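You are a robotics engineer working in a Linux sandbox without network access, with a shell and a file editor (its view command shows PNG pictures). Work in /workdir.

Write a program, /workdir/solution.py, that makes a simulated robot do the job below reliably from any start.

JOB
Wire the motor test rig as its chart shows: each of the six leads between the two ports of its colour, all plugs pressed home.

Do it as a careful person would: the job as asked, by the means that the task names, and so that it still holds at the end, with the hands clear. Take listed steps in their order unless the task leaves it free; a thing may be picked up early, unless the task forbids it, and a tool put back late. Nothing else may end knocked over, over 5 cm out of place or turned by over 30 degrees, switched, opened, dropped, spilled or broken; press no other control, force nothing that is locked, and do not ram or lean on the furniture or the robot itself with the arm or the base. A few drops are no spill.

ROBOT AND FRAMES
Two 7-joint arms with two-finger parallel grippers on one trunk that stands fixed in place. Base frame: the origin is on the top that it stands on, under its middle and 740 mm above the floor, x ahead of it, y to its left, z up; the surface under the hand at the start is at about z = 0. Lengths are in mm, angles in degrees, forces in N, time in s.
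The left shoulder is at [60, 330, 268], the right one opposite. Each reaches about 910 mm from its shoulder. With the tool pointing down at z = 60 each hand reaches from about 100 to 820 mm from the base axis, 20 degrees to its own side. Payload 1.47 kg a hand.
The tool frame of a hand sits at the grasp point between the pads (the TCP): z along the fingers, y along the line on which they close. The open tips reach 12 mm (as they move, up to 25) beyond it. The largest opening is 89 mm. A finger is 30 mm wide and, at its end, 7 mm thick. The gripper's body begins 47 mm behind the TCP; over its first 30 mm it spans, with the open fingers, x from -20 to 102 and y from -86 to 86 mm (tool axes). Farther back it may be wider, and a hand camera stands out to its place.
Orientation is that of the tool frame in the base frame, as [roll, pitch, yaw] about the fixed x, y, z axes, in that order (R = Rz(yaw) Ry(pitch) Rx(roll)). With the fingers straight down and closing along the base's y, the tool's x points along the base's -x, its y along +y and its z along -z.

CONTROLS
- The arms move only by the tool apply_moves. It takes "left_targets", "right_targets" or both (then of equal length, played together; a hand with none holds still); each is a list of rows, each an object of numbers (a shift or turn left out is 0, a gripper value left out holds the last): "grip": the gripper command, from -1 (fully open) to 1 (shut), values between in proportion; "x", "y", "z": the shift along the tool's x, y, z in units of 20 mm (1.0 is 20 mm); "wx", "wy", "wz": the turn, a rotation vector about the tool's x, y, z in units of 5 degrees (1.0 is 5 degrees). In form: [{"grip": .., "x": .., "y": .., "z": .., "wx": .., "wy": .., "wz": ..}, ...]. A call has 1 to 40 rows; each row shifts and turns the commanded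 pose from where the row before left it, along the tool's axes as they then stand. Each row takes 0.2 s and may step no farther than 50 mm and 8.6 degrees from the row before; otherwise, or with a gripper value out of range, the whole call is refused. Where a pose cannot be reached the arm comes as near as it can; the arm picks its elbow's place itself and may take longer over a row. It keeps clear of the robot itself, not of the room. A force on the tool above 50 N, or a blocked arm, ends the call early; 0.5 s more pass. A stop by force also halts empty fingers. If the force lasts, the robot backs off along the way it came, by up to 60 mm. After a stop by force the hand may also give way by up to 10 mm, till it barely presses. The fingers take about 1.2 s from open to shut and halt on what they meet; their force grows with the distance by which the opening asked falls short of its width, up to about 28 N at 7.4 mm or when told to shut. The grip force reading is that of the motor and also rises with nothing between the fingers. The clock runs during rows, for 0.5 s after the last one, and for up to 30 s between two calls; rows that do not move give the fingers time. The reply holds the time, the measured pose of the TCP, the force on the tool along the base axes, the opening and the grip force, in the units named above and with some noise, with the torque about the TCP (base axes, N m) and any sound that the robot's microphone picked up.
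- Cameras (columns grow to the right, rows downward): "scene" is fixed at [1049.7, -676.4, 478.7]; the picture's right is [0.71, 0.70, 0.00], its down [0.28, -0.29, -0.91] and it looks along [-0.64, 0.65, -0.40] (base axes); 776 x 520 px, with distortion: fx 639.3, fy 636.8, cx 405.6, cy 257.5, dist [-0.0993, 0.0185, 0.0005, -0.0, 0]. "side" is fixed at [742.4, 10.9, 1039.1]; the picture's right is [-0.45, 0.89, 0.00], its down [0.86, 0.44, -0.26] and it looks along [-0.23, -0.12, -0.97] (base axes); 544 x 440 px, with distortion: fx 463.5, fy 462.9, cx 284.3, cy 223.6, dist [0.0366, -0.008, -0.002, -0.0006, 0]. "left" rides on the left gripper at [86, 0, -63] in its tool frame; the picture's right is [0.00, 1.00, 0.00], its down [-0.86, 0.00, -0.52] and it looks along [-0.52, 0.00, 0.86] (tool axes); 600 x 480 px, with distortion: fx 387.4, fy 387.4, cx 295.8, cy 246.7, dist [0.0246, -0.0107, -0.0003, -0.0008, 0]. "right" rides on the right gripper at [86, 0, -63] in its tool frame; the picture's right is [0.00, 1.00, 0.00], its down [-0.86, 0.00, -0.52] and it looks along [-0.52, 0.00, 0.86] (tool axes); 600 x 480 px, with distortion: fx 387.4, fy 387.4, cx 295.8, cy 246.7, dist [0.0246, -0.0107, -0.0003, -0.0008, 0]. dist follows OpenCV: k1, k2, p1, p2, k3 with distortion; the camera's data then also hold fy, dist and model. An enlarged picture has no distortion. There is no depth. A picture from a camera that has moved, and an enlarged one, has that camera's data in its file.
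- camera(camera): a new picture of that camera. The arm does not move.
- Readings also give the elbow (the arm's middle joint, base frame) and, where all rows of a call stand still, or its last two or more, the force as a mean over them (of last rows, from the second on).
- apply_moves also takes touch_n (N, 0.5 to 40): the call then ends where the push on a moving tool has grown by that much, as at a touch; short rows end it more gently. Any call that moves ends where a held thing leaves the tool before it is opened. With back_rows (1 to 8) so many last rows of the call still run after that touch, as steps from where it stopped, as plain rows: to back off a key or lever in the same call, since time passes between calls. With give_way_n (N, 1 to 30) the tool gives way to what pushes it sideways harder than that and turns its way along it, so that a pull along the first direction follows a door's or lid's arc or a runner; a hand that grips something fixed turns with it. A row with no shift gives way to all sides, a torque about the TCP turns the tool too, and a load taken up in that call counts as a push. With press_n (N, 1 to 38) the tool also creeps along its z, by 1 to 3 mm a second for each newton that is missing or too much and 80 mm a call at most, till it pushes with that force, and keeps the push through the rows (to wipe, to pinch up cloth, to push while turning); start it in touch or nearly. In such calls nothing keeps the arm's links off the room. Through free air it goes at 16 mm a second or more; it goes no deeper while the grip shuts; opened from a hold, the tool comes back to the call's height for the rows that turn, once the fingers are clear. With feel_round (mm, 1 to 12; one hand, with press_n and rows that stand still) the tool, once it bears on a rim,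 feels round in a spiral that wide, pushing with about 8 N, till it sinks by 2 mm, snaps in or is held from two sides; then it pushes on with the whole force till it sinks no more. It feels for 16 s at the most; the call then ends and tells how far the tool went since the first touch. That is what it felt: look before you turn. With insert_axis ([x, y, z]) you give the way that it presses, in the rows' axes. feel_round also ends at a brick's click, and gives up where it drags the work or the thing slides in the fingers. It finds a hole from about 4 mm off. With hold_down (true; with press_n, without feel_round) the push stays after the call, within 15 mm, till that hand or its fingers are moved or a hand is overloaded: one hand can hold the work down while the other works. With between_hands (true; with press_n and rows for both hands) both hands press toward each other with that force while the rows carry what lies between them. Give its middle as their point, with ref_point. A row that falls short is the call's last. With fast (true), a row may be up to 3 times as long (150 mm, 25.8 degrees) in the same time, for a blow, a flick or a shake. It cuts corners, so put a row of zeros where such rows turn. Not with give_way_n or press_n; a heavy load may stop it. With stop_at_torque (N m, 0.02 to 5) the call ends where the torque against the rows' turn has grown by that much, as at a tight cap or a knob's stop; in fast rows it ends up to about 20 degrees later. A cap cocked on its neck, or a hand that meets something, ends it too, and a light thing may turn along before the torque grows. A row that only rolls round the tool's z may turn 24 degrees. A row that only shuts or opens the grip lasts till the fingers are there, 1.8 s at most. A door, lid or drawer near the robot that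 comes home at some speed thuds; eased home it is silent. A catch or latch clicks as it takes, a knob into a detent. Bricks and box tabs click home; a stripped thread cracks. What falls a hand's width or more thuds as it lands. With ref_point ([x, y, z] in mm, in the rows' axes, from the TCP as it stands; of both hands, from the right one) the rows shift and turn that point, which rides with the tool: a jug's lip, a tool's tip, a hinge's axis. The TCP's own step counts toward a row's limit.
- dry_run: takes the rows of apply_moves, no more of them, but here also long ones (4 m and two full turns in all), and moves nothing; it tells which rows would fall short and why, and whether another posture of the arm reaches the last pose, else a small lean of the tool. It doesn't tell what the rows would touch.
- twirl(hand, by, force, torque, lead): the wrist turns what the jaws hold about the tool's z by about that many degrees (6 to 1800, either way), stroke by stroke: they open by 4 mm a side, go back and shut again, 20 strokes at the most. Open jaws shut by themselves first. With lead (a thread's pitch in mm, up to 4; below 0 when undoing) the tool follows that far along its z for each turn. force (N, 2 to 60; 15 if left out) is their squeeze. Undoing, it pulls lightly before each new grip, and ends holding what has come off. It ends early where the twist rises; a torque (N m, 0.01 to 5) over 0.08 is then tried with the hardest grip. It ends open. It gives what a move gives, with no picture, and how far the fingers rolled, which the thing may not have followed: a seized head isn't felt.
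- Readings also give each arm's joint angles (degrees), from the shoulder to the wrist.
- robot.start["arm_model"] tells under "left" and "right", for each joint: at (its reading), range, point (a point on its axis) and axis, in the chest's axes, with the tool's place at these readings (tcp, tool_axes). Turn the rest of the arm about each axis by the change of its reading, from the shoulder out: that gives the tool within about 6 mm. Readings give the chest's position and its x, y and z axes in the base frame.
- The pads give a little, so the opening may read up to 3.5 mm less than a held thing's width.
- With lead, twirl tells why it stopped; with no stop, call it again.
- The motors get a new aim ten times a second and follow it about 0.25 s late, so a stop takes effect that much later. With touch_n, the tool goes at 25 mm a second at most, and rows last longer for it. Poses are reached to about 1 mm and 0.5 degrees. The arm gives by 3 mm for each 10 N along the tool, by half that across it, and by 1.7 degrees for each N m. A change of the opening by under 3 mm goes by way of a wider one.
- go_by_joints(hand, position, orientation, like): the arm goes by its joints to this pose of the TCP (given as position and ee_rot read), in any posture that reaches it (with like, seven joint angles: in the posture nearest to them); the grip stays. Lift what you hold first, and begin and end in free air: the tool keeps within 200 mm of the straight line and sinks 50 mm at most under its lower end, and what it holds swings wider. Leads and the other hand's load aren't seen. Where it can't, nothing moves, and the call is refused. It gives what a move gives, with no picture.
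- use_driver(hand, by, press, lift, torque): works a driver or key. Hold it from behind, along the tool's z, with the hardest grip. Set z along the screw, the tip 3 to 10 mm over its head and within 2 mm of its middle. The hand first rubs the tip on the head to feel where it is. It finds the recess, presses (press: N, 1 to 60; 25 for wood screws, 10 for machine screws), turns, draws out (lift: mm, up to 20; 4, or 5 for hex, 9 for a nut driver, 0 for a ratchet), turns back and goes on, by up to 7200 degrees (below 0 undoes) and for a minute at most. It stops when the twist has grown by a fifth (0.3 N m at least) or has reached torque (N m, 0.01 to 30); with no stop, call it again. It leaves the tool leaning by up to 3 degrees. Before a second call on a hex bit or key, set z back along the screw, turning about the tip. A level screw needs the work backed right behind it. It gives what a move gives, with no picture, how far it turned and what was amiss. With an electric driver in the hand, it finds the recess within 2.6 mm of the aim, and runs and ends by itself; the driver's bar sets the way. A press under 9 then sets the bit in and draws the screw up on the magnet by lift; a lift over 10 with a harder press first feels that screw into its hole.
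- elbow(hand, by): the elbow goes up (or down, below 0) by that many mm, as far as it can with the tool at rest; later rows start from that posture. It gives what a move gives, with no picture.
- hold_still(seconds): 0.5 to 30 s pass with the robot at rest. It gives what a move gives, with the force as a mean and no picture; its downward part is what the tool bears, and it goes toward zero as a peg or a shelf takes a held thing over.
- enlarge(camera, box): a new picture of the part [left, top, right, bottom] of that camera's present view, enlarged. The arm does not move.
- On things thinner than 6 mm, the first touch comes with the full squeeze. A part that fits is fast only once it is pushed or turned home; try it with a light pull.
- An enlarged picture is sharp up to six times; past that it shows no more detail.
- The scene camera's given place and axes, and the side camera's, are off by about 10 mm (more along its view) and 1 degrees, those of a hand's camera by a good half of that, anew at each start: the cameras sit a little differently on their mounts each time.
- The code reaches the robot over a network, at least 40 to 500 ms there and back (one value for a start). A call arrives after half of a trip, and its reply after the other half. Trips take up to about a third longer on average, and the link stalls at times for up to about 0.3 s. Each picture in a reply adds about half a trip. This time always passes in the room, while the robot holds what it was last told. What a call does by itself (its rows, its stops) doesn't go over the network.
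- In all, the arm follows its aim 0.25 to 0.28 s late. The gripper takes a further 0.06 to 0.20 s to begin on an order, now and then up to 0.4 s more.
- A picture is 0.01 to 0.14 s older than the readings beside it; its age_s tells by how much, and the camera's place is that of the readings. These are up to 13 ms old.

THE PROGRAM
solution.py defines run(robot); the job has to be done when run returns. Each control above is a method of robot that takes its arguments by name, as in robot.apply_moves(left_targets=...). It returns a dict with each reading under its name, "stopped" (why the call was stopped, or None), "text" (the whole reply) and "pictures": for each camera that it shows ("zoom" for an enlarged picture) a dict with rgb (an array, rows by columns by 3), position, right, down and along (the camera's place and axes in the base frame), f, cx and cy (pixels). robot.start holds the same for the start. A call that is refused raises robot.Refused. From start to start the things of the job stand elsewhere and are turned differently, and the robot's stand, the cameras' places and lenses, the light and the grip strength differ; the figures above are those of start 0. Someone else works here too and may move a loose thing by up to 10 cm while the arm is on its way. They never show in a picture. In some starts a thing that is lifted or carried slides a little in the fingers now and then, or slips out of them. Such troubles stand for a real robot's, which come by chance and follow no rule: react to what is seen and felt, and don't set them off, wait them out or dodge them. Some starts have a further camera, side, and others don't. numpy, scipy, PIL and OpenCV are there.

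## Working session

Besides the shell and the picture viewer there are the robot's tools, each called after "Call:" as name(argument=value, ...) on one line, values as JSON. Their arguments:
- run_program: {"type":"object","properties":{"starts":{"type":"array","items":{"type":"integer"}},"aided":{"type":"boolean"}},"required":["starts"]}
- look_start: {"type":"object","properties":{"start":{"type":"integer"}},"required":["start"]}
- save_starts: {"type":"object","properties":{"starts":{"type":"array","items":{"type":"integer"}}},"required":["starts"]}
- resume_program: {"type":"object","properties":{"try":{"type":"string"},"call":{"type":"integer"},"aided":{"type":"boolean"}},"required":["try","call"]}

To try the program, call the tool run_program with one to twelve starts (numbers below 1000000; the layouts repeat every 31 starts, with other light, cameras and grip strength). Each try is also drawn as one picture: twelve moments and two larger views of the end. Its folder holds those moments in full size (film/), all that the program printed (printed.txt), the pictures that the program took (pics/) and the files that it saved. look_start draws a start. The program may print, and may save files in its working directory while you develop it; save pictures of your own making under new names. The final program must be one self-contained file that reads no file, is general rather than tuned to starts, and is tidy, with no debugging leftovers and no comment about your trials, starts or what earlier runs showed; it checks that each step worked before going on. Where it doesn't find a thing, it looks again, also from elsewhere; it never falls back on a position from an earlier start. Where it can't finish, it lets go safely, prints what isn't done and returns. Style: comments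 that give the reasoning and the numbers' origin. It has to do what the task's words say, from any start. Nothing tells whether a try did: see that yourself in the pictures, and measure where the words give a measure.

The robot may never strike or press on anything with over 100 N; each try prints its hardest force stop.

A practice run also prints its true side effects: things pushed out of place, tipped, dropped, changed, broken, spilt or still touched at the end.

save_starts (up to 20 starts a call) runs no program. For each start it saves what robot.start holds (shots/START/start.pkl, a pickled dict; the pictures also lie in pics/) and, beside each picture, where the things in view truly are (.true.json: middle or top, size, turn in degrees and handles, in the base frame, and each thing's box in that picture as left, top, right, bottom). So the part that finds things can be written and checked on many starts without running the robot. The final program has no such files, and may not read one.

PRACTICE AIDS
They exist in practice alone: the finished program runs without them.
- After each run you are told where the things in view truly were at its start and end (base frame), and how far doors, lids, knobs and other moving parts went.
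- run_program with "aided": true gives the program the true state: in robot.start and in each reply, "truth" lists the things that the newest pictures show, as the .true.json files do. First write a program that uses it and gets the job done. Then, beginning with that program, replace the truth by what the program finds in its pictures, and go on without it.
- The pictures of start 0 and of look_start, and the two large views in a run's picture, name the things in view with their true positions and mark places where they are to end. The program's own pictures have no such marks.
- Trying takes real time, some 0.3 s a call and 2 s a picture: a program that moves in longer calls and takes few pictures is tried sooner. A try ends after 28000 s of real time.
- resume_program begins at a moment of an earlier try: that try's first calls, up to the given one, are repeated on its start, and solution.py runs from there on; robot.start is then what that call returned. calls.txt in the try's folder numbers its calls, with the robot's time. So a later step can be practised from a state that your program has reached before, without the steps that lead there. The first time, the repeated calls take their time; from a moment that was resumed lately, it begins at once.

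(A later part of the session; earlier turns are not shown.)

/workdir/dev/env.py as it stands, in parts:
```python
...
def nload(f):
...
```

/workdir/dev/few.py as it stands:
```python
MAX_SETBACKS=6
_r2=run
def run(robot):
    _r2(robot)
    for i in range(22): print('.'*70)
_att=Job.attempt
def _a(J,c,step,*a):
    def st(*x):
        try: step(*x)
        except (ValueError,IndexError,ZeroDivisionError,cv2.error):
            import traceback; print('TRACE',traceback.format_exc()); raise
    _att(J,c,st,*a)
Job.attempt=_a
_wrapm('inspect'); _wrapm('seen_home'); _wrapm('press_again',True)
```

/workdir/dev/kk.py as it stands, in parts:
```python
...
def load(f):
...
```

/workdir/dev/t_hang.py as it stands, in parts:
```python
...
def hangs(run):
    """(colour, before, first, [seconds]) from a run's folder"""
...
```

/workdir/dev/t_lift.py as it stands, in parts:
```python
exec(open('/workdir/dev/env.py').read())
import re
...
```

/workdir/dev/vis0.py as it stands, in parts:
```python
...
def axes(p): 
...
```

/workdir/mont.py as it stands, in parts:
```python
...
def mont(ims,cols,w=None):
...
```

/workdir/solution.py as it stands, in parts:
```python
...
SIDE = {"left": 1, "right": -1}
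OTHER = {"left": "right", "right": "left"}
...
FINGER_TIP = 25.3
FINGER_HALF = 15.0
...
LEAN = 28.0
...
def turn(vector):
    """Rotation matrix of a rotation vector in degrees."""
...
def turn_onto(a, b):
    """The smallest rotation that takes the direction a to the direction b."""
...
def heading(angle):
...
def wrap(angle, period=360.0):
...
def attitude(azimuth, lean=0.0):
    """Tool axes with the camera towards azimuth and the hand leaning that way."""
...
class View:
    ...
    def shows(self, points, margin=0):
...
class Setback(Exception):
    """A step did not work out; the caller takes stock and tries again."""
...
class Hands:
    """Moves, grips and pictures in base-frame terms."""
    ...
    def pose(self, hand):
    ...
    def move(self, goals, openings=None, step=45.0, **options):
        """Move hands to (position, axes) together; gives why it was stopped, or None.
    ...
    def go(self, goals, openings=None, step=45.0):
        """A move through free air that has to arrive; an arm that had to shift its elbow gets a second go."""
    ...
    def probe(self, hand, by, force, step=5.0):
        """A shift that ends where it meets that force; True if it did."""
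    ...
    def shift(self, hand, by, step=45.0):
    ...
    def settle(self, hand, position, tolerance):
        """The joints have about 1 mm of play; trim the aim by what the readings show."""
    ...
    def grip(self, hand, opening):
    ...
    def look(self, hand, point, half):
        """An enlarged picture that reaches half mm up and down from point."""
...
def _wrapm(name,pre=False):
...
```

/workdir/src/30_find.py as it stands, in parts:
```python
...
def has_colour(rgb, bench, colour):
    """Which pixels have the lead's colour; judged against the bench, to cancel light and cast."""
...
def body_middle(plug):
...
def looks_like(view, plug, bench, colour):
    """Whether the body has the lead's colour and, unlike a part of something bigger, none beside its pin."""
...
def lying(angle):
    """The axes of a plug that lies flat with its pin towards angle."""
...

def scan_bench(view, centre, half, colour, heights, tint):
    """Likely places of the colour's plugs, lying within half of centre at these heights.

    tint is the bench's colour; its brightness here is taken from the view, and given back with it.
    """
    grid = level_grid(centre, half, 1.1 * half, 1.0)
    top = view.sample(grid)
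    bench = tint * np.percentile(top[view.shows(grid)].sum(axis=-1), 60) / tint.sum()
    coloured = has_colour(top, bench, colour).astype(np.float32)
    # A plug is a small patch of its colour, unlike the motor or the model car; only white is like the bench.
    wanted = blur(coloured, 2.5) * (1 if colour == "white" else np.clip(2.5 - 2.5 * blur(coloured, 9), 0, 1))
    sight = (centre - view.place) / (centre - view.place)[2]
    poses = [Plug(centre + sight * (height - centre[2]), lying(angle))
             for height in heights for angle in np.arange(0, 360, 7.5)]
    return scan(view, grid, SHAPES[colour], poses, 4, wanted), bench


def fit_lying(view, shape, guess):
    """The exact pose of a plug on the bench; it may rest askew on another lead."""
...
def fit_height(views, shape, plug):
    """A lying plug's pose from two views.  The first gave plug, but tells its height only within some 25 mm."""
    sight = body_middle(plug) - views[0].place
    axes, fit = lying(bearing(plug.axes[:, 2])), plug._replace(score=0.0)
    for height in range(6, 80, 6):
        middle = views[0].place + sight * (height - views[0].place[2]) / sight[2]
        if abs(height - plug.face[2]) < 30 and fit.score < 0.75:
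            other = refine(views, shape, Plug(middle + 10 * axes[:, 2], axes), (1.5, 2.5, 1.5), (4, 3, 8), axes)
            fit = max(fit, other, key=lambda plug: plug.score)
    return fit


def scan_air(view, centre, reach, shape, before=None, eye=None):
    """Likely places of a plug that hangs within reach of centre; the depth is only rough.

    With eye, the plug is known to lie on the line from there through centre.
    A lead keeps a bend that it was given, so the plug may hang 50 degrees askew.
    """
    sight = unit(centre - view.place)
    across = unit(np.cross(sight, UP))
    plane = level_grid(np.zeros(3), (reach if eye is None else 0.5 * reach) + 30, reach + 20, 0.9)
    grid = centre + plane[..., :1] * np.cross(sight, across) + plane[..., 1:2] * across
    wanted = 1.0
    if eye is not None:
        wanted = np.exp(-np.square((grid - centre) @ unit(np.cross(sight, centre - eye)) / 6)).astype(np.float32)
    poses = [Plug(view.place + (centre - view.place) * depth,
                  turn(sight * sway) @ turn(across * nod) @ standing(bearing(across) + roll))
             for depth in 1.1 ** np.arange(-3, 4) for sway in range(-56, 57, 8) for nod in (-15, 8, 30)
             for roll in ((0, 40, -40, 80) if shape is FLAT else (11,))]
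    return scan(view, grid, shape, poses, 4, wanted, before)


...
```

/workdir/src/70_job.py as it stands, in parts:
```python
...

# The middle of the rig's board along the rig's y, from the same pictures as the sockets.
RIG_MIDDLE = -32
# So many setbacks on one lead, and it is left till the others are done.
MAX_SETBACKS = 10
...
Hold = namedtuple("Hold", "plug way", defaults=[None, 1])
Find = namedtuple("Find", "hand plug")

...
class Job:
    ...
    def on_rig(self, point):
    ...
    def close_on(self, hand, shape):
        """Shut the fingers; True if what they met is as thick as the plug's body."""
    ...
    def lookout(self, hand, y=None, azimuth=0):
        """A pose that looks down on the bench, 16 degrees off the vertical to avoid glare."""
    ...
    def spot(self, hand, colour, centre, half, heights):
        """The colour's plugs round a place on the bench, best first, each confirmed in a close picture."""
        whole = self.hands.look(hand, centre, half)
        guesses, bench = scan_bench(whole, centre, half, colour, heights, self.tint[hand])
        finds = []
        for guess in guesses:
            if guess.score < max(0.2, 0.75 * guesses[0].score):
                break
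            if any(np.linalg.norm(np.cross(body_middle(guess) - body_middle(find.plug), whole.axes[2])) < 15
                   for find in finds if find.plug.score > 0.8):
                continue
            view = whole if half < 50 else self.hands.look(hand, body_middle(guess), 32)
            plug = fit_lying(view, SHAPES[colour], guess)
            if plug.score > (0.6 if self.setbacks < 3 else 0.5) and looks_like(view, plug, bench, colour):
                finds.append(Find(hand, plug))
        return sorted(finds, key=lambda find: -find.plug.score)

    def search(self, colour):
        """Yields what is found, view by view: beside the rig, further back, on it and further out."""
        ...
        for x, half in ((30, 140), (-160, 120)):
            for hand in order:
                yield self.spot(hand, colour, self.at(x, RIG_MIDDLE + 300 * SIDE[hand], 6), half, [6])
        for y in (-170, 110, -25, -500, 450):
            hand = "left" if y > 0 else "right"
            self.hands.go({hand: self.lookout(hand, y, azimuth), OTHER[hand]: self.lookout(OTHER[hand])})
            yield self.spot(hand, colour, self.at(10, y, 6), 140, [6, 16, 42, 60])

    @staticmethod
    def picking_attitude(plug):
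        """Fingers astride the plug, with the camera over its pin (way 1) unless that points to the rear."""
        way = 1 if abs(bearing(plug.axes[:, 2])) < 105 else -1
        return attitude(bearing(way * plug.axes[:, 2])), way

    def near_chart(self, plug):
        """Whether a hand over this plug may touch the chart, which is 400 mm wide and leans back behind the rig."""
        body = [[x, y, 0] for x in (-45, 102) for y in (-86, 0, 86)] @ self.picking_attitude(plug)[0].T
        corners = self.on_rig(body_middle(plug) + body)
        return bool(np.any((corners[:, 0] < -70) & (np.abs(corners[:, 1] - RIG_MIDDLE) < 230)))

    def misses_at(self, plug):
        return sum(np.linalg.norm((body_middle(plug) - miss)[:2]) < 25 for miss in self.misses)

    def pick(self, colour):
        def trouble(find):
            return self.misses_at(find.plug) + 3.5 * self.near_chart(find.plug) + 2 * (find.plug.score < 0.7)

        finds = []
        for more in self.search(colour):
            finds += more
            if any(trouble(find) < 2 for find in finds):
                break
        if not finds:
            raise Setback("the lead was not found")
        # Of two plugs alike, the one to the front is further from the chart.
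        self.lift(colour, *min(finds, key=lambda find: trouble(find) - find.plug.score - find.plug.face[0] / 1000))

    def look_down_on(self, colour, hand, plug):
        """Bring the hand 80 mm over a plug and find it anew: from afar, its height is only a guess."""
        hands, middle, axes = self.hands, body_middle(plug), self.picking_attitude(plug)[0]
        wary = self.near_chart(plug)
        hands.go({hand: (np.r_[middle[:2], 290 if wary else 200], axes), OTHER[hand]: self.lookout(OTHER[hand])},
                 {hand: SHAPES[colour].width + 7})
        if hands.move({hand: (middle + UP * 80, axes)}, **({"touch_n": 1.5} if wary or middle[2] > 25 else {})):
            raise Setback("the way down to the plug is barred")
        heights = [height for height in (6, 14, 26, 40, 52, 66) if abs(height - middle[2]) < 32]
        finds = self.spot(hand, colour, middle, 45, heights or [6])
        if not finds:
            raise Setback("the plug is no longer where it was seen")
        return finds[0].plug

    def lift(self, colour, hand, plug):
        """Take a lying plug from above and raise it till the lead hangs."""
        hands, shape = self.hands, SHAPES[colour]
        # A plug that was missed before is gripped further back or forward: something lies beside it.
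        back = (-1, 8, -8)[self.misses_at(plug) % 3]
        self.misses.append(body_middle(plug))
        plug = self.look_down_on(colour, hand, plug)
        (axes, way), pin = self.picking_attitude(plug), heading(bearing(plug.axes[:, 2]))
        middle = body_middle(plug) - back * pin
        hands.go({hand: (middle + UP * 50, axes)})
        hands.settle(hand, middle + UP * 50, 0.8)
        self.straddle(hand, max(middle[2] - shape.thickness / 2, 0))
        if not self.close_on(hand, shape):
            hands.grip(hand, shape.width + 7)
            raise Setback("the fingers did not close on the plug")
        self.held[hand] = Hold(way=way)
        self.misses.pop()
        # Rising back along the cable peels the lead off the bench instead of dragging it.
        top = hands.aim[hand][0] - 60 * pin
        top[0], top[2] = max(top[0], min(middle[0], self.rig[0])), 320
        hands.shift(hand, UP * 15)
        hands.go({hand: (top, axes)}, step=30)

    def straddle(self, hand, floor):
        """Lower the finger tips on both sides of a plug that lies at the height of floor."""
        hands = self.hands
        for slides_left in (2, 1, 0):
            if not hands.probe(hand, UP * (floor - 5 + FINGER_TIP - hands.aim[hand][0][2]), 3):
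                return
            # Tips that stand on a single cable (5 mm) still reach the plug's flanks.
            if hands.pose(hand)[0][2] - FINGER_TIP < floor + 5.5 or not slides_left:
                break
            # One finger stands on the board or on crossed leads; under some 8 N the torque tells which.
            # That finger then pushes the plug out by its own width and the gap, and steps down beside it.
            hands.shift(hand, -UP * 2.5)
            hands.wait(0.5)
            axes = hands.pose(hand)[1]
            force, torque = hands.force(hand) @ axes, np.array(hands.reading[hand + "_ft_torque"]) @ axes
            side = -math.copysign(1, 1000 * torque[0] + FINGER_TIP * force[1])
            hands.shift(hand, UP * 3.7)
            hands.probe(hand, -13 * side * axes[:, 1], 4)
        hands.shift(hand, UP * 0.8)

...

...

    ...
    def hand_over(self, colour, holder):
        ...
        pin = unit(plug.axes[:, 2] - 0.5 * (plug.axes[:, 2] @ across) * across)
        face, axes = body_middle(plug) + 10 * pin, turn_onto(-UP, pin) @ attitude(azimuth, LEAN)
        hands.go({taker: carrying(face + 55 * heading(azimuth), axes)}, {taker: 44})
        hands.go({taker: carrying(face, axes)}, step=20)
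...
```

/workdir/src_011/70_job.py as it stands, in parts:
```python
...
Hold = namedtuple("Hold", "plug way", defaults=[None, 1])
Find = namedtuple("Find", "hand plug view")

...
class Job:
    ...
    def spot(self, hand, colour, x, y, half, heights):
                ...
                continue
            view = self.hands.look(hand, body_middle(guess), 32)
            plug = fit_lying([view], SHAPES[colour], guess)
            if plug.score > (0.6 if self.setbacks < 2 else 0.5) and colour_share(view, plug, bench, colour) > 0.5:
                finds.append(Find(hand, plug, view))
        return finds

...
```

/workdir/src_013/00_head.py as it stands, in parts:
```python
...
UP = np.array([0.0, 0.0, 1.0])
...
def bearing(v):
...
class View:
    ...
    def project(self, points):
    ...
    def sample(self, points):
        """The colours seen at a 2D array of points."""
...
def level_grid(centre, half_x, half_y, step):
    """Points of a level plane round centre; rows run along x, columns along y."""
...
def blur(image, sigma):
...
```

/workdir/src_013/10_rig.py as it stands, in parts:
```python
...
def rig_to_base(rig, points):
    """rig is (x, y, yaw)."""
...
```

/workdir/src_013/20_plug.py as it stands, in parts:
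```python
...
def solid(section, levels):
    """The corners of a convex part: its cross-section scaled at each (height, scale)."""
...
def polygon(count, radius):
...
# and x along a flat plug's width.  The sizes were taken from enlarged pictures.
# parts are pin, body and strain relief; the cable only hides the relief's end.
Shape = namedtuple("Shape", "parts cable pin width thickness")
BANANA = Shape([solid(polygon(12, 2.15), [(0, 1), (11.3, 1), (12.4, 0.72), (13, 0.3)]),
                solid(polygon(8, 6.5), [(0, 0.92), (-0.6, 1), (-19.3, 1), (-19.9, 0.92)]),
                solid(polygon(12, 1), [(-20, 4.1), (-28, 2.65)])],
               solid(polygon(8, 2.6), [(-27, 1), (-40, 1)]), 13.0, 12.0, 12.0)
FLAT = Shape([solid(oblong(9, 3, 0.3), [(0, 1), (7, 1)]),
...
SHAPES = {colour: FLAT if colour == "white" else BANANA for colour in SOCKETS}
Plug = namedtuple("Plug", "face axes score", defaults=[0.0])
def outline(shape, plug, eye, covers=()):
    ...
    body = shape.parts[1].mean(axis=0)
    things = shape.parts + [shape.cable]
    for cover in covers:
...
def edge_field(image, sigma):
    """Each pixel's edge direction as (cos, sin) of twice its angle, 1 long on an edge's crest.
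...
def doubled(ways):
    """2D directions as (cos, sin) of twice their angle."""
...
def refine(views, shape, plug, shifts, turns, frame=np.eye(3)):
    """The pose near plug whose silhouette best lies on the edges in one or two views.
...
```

```bash
cd /workdir; python - <<'E'
s=open('src/20_plug.py').read()
s=s.replace('''# parts are pin, body and strain relief; the cable only hides the relief's end.
Shape = namedtuple("Shape", "parts cable pin width thickness")''','''# parts are pin, body and strain relief; cable is the cable's radius and pin the pin's length.
Shape = namedtuple("Shape", "parts cable pin width thickness")''')
s=s.replace('''(-28, 2.65)])],
               solid(polygon(8, 2.6), [(-27, 1), (-40, 1)]), 13.0, 12.0, 12.0)''','''(-28, 2.65)])], 2.5, 13.0, 12.0, 12.0)''')
s=s.replace('''(-28, 2.65)])],
             solid(polygon(8, 1.8), [(-27, 1), (-40, 1)]), 7.0, 14.0, 9.5)''','''(-28, 2.65)])], 1.7, 7.0, 14.0, 9.5)''')
s=s.replace("things = shape.parts + [shape.cable]","things = shape.parts + [solid(polygon(8, shape.cable + 0.1), [(-27, 1), (-40, 1)])]")
open('src/20_plug.py','w').write(s)
s=open('src/30_find.py').read()
s=s.replace('''def scan_air(view''','''def trace_cable(view, shape, plug, bench, colour):
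    """Points 3 mm apart along the first 90 mm of a lying plug's cable.

    Paths grow from the strain relief, bending by up to 12 degrees a step; those
    that best keep the lead's colour under them and an edge on either side go on.
    """
    field, bends = blur(edge_field(view.rgb, 1.3), 1.5), np.radians(np.arange(-12, 13, 4))
    paths, scores = (plug.face - 28 * plug.axes[:, 2])[None, None], np.zeros(1)
    angles = np.radians([bearing(-plug.axes[:, 2])])
    for _ in range(30):
        paths, angles = np.repeat(paths, len(bends), axis=0), np.add.outer(angles, bends).ravel()
        scores = np.add.outer(scores, -8 * bends ** 2).ravel()
        ways = np.stack([np.cos(angles), np.sin(angles), np.zeros_like(angles)], axis=1)
        points = paths[:, -1] + 3 * ways + np.outer(0.1 * (shape.cable - paths[:, -1, 2]), UP)
        uv = view.project(points + np.multiply.outer((1, -1), shape.cable * np.cross(UP, ways))).astype(np.float32)
        edges = cv2.remap(field, uv[..., 0], uv[..., 1], cv2.INTER_LINEAR)
        scores += (edges * doubled(view.project(points + ways) - view.project(points))).sum(axis=(0, 2))
        scores += has_colour(view.sample(points[None])[0], bench, colour)
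        best = np.argsort(-scores)[:300]
        paths, angles, scores = np.hstack([paths, points[:, None]])[best], angles[best], scores[best]
    return paths[0]


def scan_air(view''')
open('src/30_find.py','w').write(s)
E
cat > /tmp/d.py <<'E'
exec(open('/workdir/dev/env.py').read())
ims=[]
for run,far,near,c,face,pin in ((54,162,186,'black',[417.3,-222.5,17],[.97,.23,0]),(56,161,183,'black',[460.7,-285.2,4],[.93,.35,0]),(55,253,276,'yellow',[376,175,6],[.98,-.17,0]),(36,356,368,'white',[416.4,-323.8,2],[1,.07,0])):
    rig,_=pickle.load(open(f'runs/014_start{run}/rig.pkl','rb'))
    vs=[nload(glob.glob(f'runs/014_start{run}/k{n:04d}*')[0])['v'] for n in (far,near)]
    pl=refine(vs,SHAPES[c],Plug(np.array(face,float),lying(bearing(pin))),(2,3,2),(3,3,5)); print(pl.face,pl.score)
    for v in vs:
        bench=np.percentile(v.rgb.reshape(-1,3),65,axis=0)
        P=trace_cable(v,SHAPES[c],pl,bench,c)
        g=level_grid(np.r_[pl.face[:2]-[35,0],3],85,55,0.25); im=v.sample(g).astype(np.uint8)[:,:,::-1].copy()
        def put(p,col):
            p=v.place+(p-v.place)*((3-v.place[2])/(p-v.place)[2]); q=(p-g[0,0])[:2]*4; cv2.circle(im,(int(round(q[1])),int(round(q[0]))),2 if col[1]==255 else 1,col,-1)
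        for p in P: put(p,(0,255,0))
        for x in np.arange(-38,97,2):
            for y in (-256,188): put(rig_to_base(rig,[x,y,10]),(255,0,255))
        for y in np.arange(-256,188,2):
            for x in (-38,97): put(rig_to_base(rig,[x,y,10]),(255,0,255))
        ims.append(im)
cv2.imwrite('v/a.png',mont(ims,4,1700))
E
python /tmp/d.py
```

```text
[ 416.39 -222.48   15.5 ] 0.719440075576091
[ 461.99 -284.2     4.13] 0.7584800966042429
[374.12 176.47   5.88] 0.8111963549075746
[ 416.86 -323.66   -1.74] 0.6810849569643015
```

View /workdir/v/a.png

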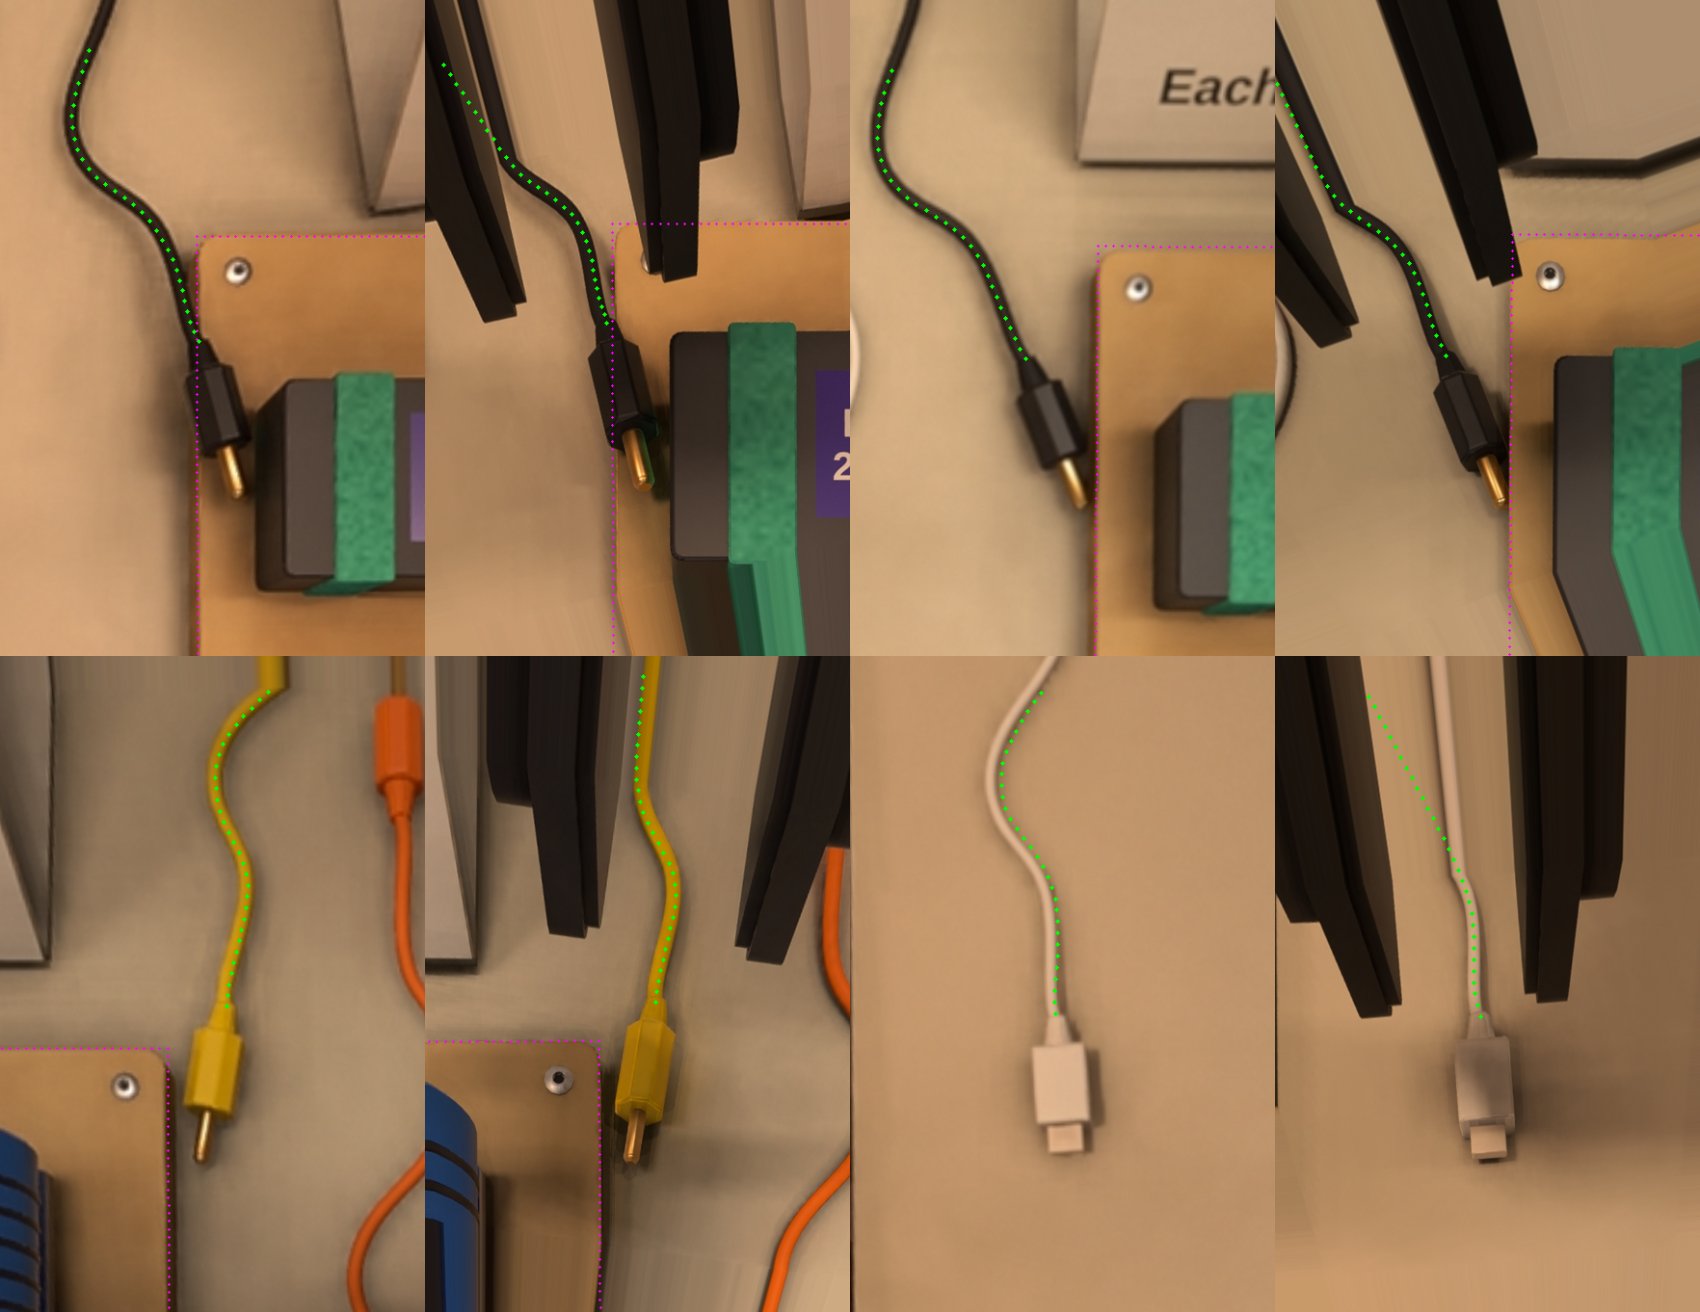

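```bash
cd /workdir; python - <<'E'
s=open('src/30_find.py').read()
s=s.replace('''def scan_bench(view, centre, half, colour, heights, tint):
    """Likely places of the colour's plugs, lying within half of centre at these heights.

    tint is the bench's colour; its brightness here is taken from the view, and given back with it.
    """
''','''def bench_colour(rgb, tint):
    """The bench's tint at the brightness that it has among these pixels, most of which show it."""
    return tint * np.percentile(rgb.sum(axis=-1), 60) / tint.sum()


def scan_bench(view, centre, half, colour, heights, tint):
    """Likely places of the colour's plugs, lying within half of centre at these heights, and the bench's colour."""
''')
s=s.replace("bench = tint * np.percentile(top[view.shows(grid)].sum(axis=-1), 60) / tint.sum()","bench = bench_colour(top[view.shows(grid)], tint)")
s=s.replace('''            fit = max(fit, other, key=lambda plug: plug.score)
    return fit


def trace''','''            fit = max(fit, other, key=lambda plug: plug.score)
    # A plug that seems sunk into the bench is a little nearer to the second camera.
    sight = body_middle(fit) - views[1].place
    return fit._replace(face=fit.face + sight / sight[2] * max(shape.thickness / 2 - 1 - body_middle(fit)[2], 0))


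def trace''')
open('src/30_find.py','w').write(s)

s=open('src/70_job.py').read()
s=s.replace('''# The middle of the rig's board along the rig's y, from the same pictures as the sockets.
RIG_MIDDLE = -32
''','''# The corners of the rig's board (10 mm thick) and its middle along y, from the same pictures as the sockets.
BOARD = np.array([[-38, -256], [97, 188]])
RIG_MIDDLE = -32
# Where an arm stands; with its hand upright within 215 mm of there, its elbow would reach the wall.
SHOULDER = (60, 330)
''')
s=s.replace('Find = namedtuple("Find", "hand plug")','Find = namedtuple("Find", "hand plug view")')
a=s.index("            view = whole if half < 50"); b=s.index("        return sorted(finds, key=lambda find: -find.plug.score)")
s=s[:a]+'''            view = self.hands.look(hand, body_middle(guess), 32)
            plug = fit_lying(view, SHAPES[colour], guess)
            if plug.score > 0.58 and looks_like(view, plug, bench, colour) and self.within_reach(hand, plug.face):
                finds.append(Find(hand, plug, view))
'''+s[b:]
s=s.replace("        return sorted(finds, key=lambda find: -find.plug.score)\n","        return finds\n")
s=s.replace('''"""The colour's plugs round a place on the bench, best first, each confirmed in a close picture."""''','''"""The colour's plugs round a place on the bench, each confirmed in an enlarged picture."""''')
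a=s.index("    def near_chart(self, plug):"); b=s.index("    def straddle(self, hand, floor):")
s=s[:a]+'''    @staticmethod
    def within_reach(hand, point):
        return math.hypot(point[0] - SHOULDER[0], point[1] - SHOULDER[1] * SIDE[hand]) > 215

    def near_chart(self, plug):
        """Whether a hand over this plug may touch the chart, which is 400 mm wide and leans back behind the rig."""
        body = [[x, y, 0] for x in (-45, 102) for y in (-70, 0, 70)] @ self.picking_attitude(plug)[0].T
        corners = self.on_rig(body_middle(plug) + body)
        return bool(np.any((corners[:, 0] < -90) & (np.abs(corners[:, 1] - RIG_MIDDLE) < 210)))

    def over_board(self, points):
        spots = self.on_rig(points)[..., :2]
        return bool(np.any(np.all((spots > BOARD[0] - 1) & (spots < BOARD[1] + 1), axis=-1)))

    def fingers_on_board(self, middle, azimuth, opening):
        """Whether a finger (7 mm thick) would land on the board if the hand came down there."""
        corners = [[x, side * (opening / 2 + 7), 0] for x in (-FINGER_HALF, 0, FINGER_HALF) for side in (1, -1)]
        return self.over_board(middle + corners @ turn(UP * azimuth).T)

    def misses_at(self, point):
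        return sum(np.linalg.norm((point - miss)[:2]) < 20 for miss in self.misses)

    def pick(self, colour):
        def trouble(find):
            plug = find.plug
            return self.misses_at(body_middle(plug)) + 3.5 * self.near_chart(plug) + 2 * (plug.score < 0.66)

        finds = []
        for more in self.search(colour):
            finds += more
            if any(trouble(find) < 3 and find.plug.score >= 0.66 for find in finds):
                break
        if not finds:
            raise Setback("the lead was not found")
        # Of two plugs alike, the one to the front is further from the chart.
        find = min(finds, key=lambda find: trouble(find) - find.plug.score - find.plug.face[0] / 1000)
        misses = self.misses_at(body_middle(find.plug))
        self.misses.append(body_middle(find.plug))
        plug = self.look_down_on(colour, find)
        # A plug that lies against the board, or has twice been missed, is first pulled into the open.
        cramped = self.fingers_on_board(body_middle(plug), bearing(plug.axes[:, 2]), SHAPES[colour].width + 7)
        if cramped == (misses % 3 == 2) or not self.tug(colour, find.hand, plug):
            # After a miss, the grip goes further back or forward: something lies beside the plug.
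            self.lift(colour, find.hand, plug, back=(-1, 8, -8, 4)[misses % 4])

    def feel_to(self, hand, position, axes, opening, force=3):
        """A slow move near things that ends at a touch."""
        if self.hands.move({hand: (position, axes)}, {hand: opening}, touch_n=force):
            raise Setback("the way down to the lead is barred")

    def look_down_on(self, colour, find):
        """Bring the hand over a plug, high enough to clear the motor, and fit it in both pictures."""
        hands, hand, middle = self.hands, find.hand, body_middle(find.plug)
        axes, wary = self.picking_attitude(find.plug)[0], self.near_chart(find.plug)
        hands.go({hand: (np.r_[middle[:2], 290 if wary else 190], axes), OTHER[hand]: self.lookout(OTHER[hand])},
                 {hand: 60})
        self.feel_to(hand, np.r_[middle[:2], 95 + max(middle[2], 6)], axes, 60, 1.5 if wary else 3)
        plug = fit_height([find.view, hands.look(hand, middle, 40)], SHAPES[colour], find.plug)
        if plug.score < 0.54:
            raise Setback("the plug is not where it seemed to be")
        return plug

    def tug(self, colour, hand, plug):
        """Pull a plug 35 mm aside by its cable; False if that can't be got at either.

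        The hand leans by 20 degrees, away from the chart, so only the fingers'
        front corners come down on the cable; its camera then has to keep off the rig.
        """
        hands = self.hands
        view = hands.look(hand, plug.face - 65 * plug.axes[:, 2], 55)
        cable = trace_cable(view, SHAPES[colour], plug, bench_colour(view.rgb, self.tint[hand]), colour)
        options = []
        for number, spot in list(enumerate(cable))[4:-2]:
            along = wrap(bearing(cable[number - 2] - cable[number + 2]), 180)
            for skew in (0, 20, -20):
                ahead = heading(along + skew)
                if self.within_reach(hand, spot + 60 * ahead) and not self.over_board(spot + 110 * ahead) and not (
                        self.fingers_on_board(spot - 8 * ahead, along + skew, 17)):
                    options.append((abs(skew) / 20 + number / 15 + 2 * self.misses_at(spot), number, along + skew))
        if not options:
            return False
        _, number, azimuth = min(options)
        spot, axes = cable[number], attitude(azimuth, 20)
        self.misses.append(spot)
        self.setbacks += 1
        position = np.r_[spot[:2], 0] + 4 * heading(azimuth) - axes @ [FINGER_HALF, 0, FINGER_TIP]
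        self.feel_to(hand, position + UP * 80, axes, 14)
        self.feel_to(hand, position + UP * 30, axes, 14)
        hands.settle(hand, position + UP * 30, 0.8)
        hands.probe(hand, -UP * 36, 3)
        hands.shift(hand, UP * 0.8)
        if 1.5 < hands.grip(hand, 0) < 9:
            # Away from the board; a lead that is already far out goes in, away from the bench's other things.
            outward = self.on_rig(spot)[1] - RIG_MIDDLE
            hands.shift(hand, UP * 10)
            hands.probe(hand, np.array([10, 35 * np.sign(outward) * np.sign(300 - abs(outward)), 0]), 5)
            hands.probe(hand, -UP * 8, 3)
        hands.grip(hand, 14)
        hands.shift(hand, UP * 150)
        return True

    def lift(self, colour, hand, plug, back):
        """Take a lying plug from above, that far behind its body's middle, and raise it till the lead hangs."""
        hands, shape = self.hands, SHAPES[colour]
        (axes, way), pin = self.picking_attitude(plug), heading(bearing(plug.axes[:, 2]))
        middle = body_middle(plug) - back * pin
        self.feel_to(hand, middle + UP * 50, axes, shape.width + 7)
        hands.settle(hand, middle + UP * 50, 0.8)
        self.straddle(hand, max(middle[2] - shape.thickness / 2, 0))
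        if not self.close_on(hand, shape):
            hands.grip(hand, shape.width + 7)
            raise Setback("the fingers did not close on the plug")
        self.held[hand] = Hold(way=way)
        self.misses.pop()
        # Rising back along the cable peels the lead off the bench instead of dragging it.
        top = hands.aim[hand][0] - 60 * pin
        top[0], top[2] = max(top[0], min(middle[0], self.rig[0])), 320
        hands.shift(hand, UP * 15)
        hands.go({hand: (top, axes)}, step=30)

'''+s[b:]
s=s.replace("# One finger stands on the board or on crossed leads;","# One finger stands on another plug or on crossed leads;")
s=s.replace('''        face, axes = body_middle(plug) + 10 * pin, turn_onto(-UP, pin) @ attitude(azimuth, LEAN)
''','''        # Where the pin points at the hand, the cable bows towards the palm: the hand then keeps 8 degrees of its lean.
        lean = LEAN + np.clip(math.degrees(pin @ heading(azimuth)), 0, 8)
        face, axes = body_middle(plug) + 10 * pin, turn_onto(-UP, pin) @ attitude(azimuth, lean)
''')
open('src/70_job.py','w').write(s)
E
cat >> dev/few.py <<'E'
for _n in ('tug','look_down_on'): _wrapm(_n)
_gr=Hands.grip
def _g2(H,h,o):
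    r=_gr(H,h,o)
    if _sys._getframe(1).f_code.co_name=='tug': print('   tug grip',r,H.pose(h)[0].round(1),round(bearing(H.pose(h)[1][:,0])))
    return r
Hands.grip=_g2
E
./build.sh dev/few.py; python -m pyflakes solution.py 2>/dev/null | head; grep -n "pick black\|pick yellow\|pick white" runs/014_start{54,55,56,36}/printed.txt | awk -F: '!s[$1 substr($3,index($3,"pick"),10)]++' | cut -c1-80
```

```text
1603 solution.py
runs/014_start54/printed.txt:52:>> 160 295.8 pick black elb 564 547
runs/014_start54/printed.txt:132:>> 452 801.3 pick yellow elb 524 541
runs/014_start54/printed.txt:182:>> 595 1063.8 pick white elb 560 507
runs/014_start55/printed.txt:58:>> 179 271.4 pick black elb 565 554
runs/014_start55/printed.txt:83:>> 251 376.3 pick yellow elb 507 559
runs/014_start55/printed.txt:197:>> 490 799.6 pick white elb 556 534
runs/014_start56/printed.txt:52:>> 159 214.0 pick black elb 558 538
runs/014_start56/printed.txt:128:>> 442 530.1 pick yellow elb 549 558
runs/014_start56/printed.txt:178:>> 590 728.9 pick white elb 545 496
runs/014_start36/printed.txt:52:>> 152 241.2 pick black elb 566 545
runs/014_start36/printed.txt:77:>> 221 349.1 pick yellow elb 526 561
runs/014_start36/printed.txt:127:>> 354 559.9 pick white elb 559 485
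```

```bash
cd /workdir && cat build.sh && ls && wc -l src/*.py && cat dev/few.py && cat dev/sum.sh
```

```text
#!/bin/bash
cd /workdir
if [ "$1" = final ]; then cat src/*.py > solution.py; else cat src/*.py dev/hook.py dev/trace.py "$@" > solution.py; fi
python -c "import solution" && wc -l solution.py
build.sh
dev
mont.py
pics
runs
shots
solution.py
src
src_011
src_013
start0
v
  153 src/00_head.py
  108 src/10_rig.py
  192 src/20_plug.py
  180 src/30_find.py
  179 src/50_hands.py
   49 src/60_survey.py
  649 src/70_job.py
 1510 total
MAX_SETBACKS=6
_r2=run
def run(robot):
    _r2(robot)
    for i in range(22): print('.'*70)
_att=Job.attempt
def _a(J,c,step,*a):
    def st(*x):
        try: step(*x)
        except (ValueError,IndexError,ZeroDivisionError,cv2.error):
            import traceback; print('TRACE',traceback.format_exc()); raise
    _att(J,c,st,*a)
Job.attempt=_a
_wrapm('inspect'); _wrapm('seen_home'); _wrapm('press_again',True)
for _n in ('tug','look_down_on'): _wrapm(_n)
_gr=Hands.grip
def _g2(H,h,o):
    r=_gr(H,h,o)
    if _sys._getframe(1).f_code.co_name=='tug': print('   tug grip',r,H.pose(h)[0].round(1),round(bearing(H.pose(h)[1][:,0])))
    return r
Hands.grip=_g2
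#!/bin/bash
for d in /workdir/runs/$1_start*; do echo "== ${d##*_start} $(grep -c SEATED $d/printed.txt) $(grep -E '^Done' $d/printed.txt | cut -c1-4) $(grep -o 'time [0-9.]*' $d/printed.txt) $(grep -oE "thud|pop|TRACE|press_again|unplug|grip_standing" $d/printed.txt | sort | uniq -c | tr -s ' \n' ' ')"; grep -E "lead:|^Setback" $d/printed.txt | cut -c1-90 | uniq -c; done
```

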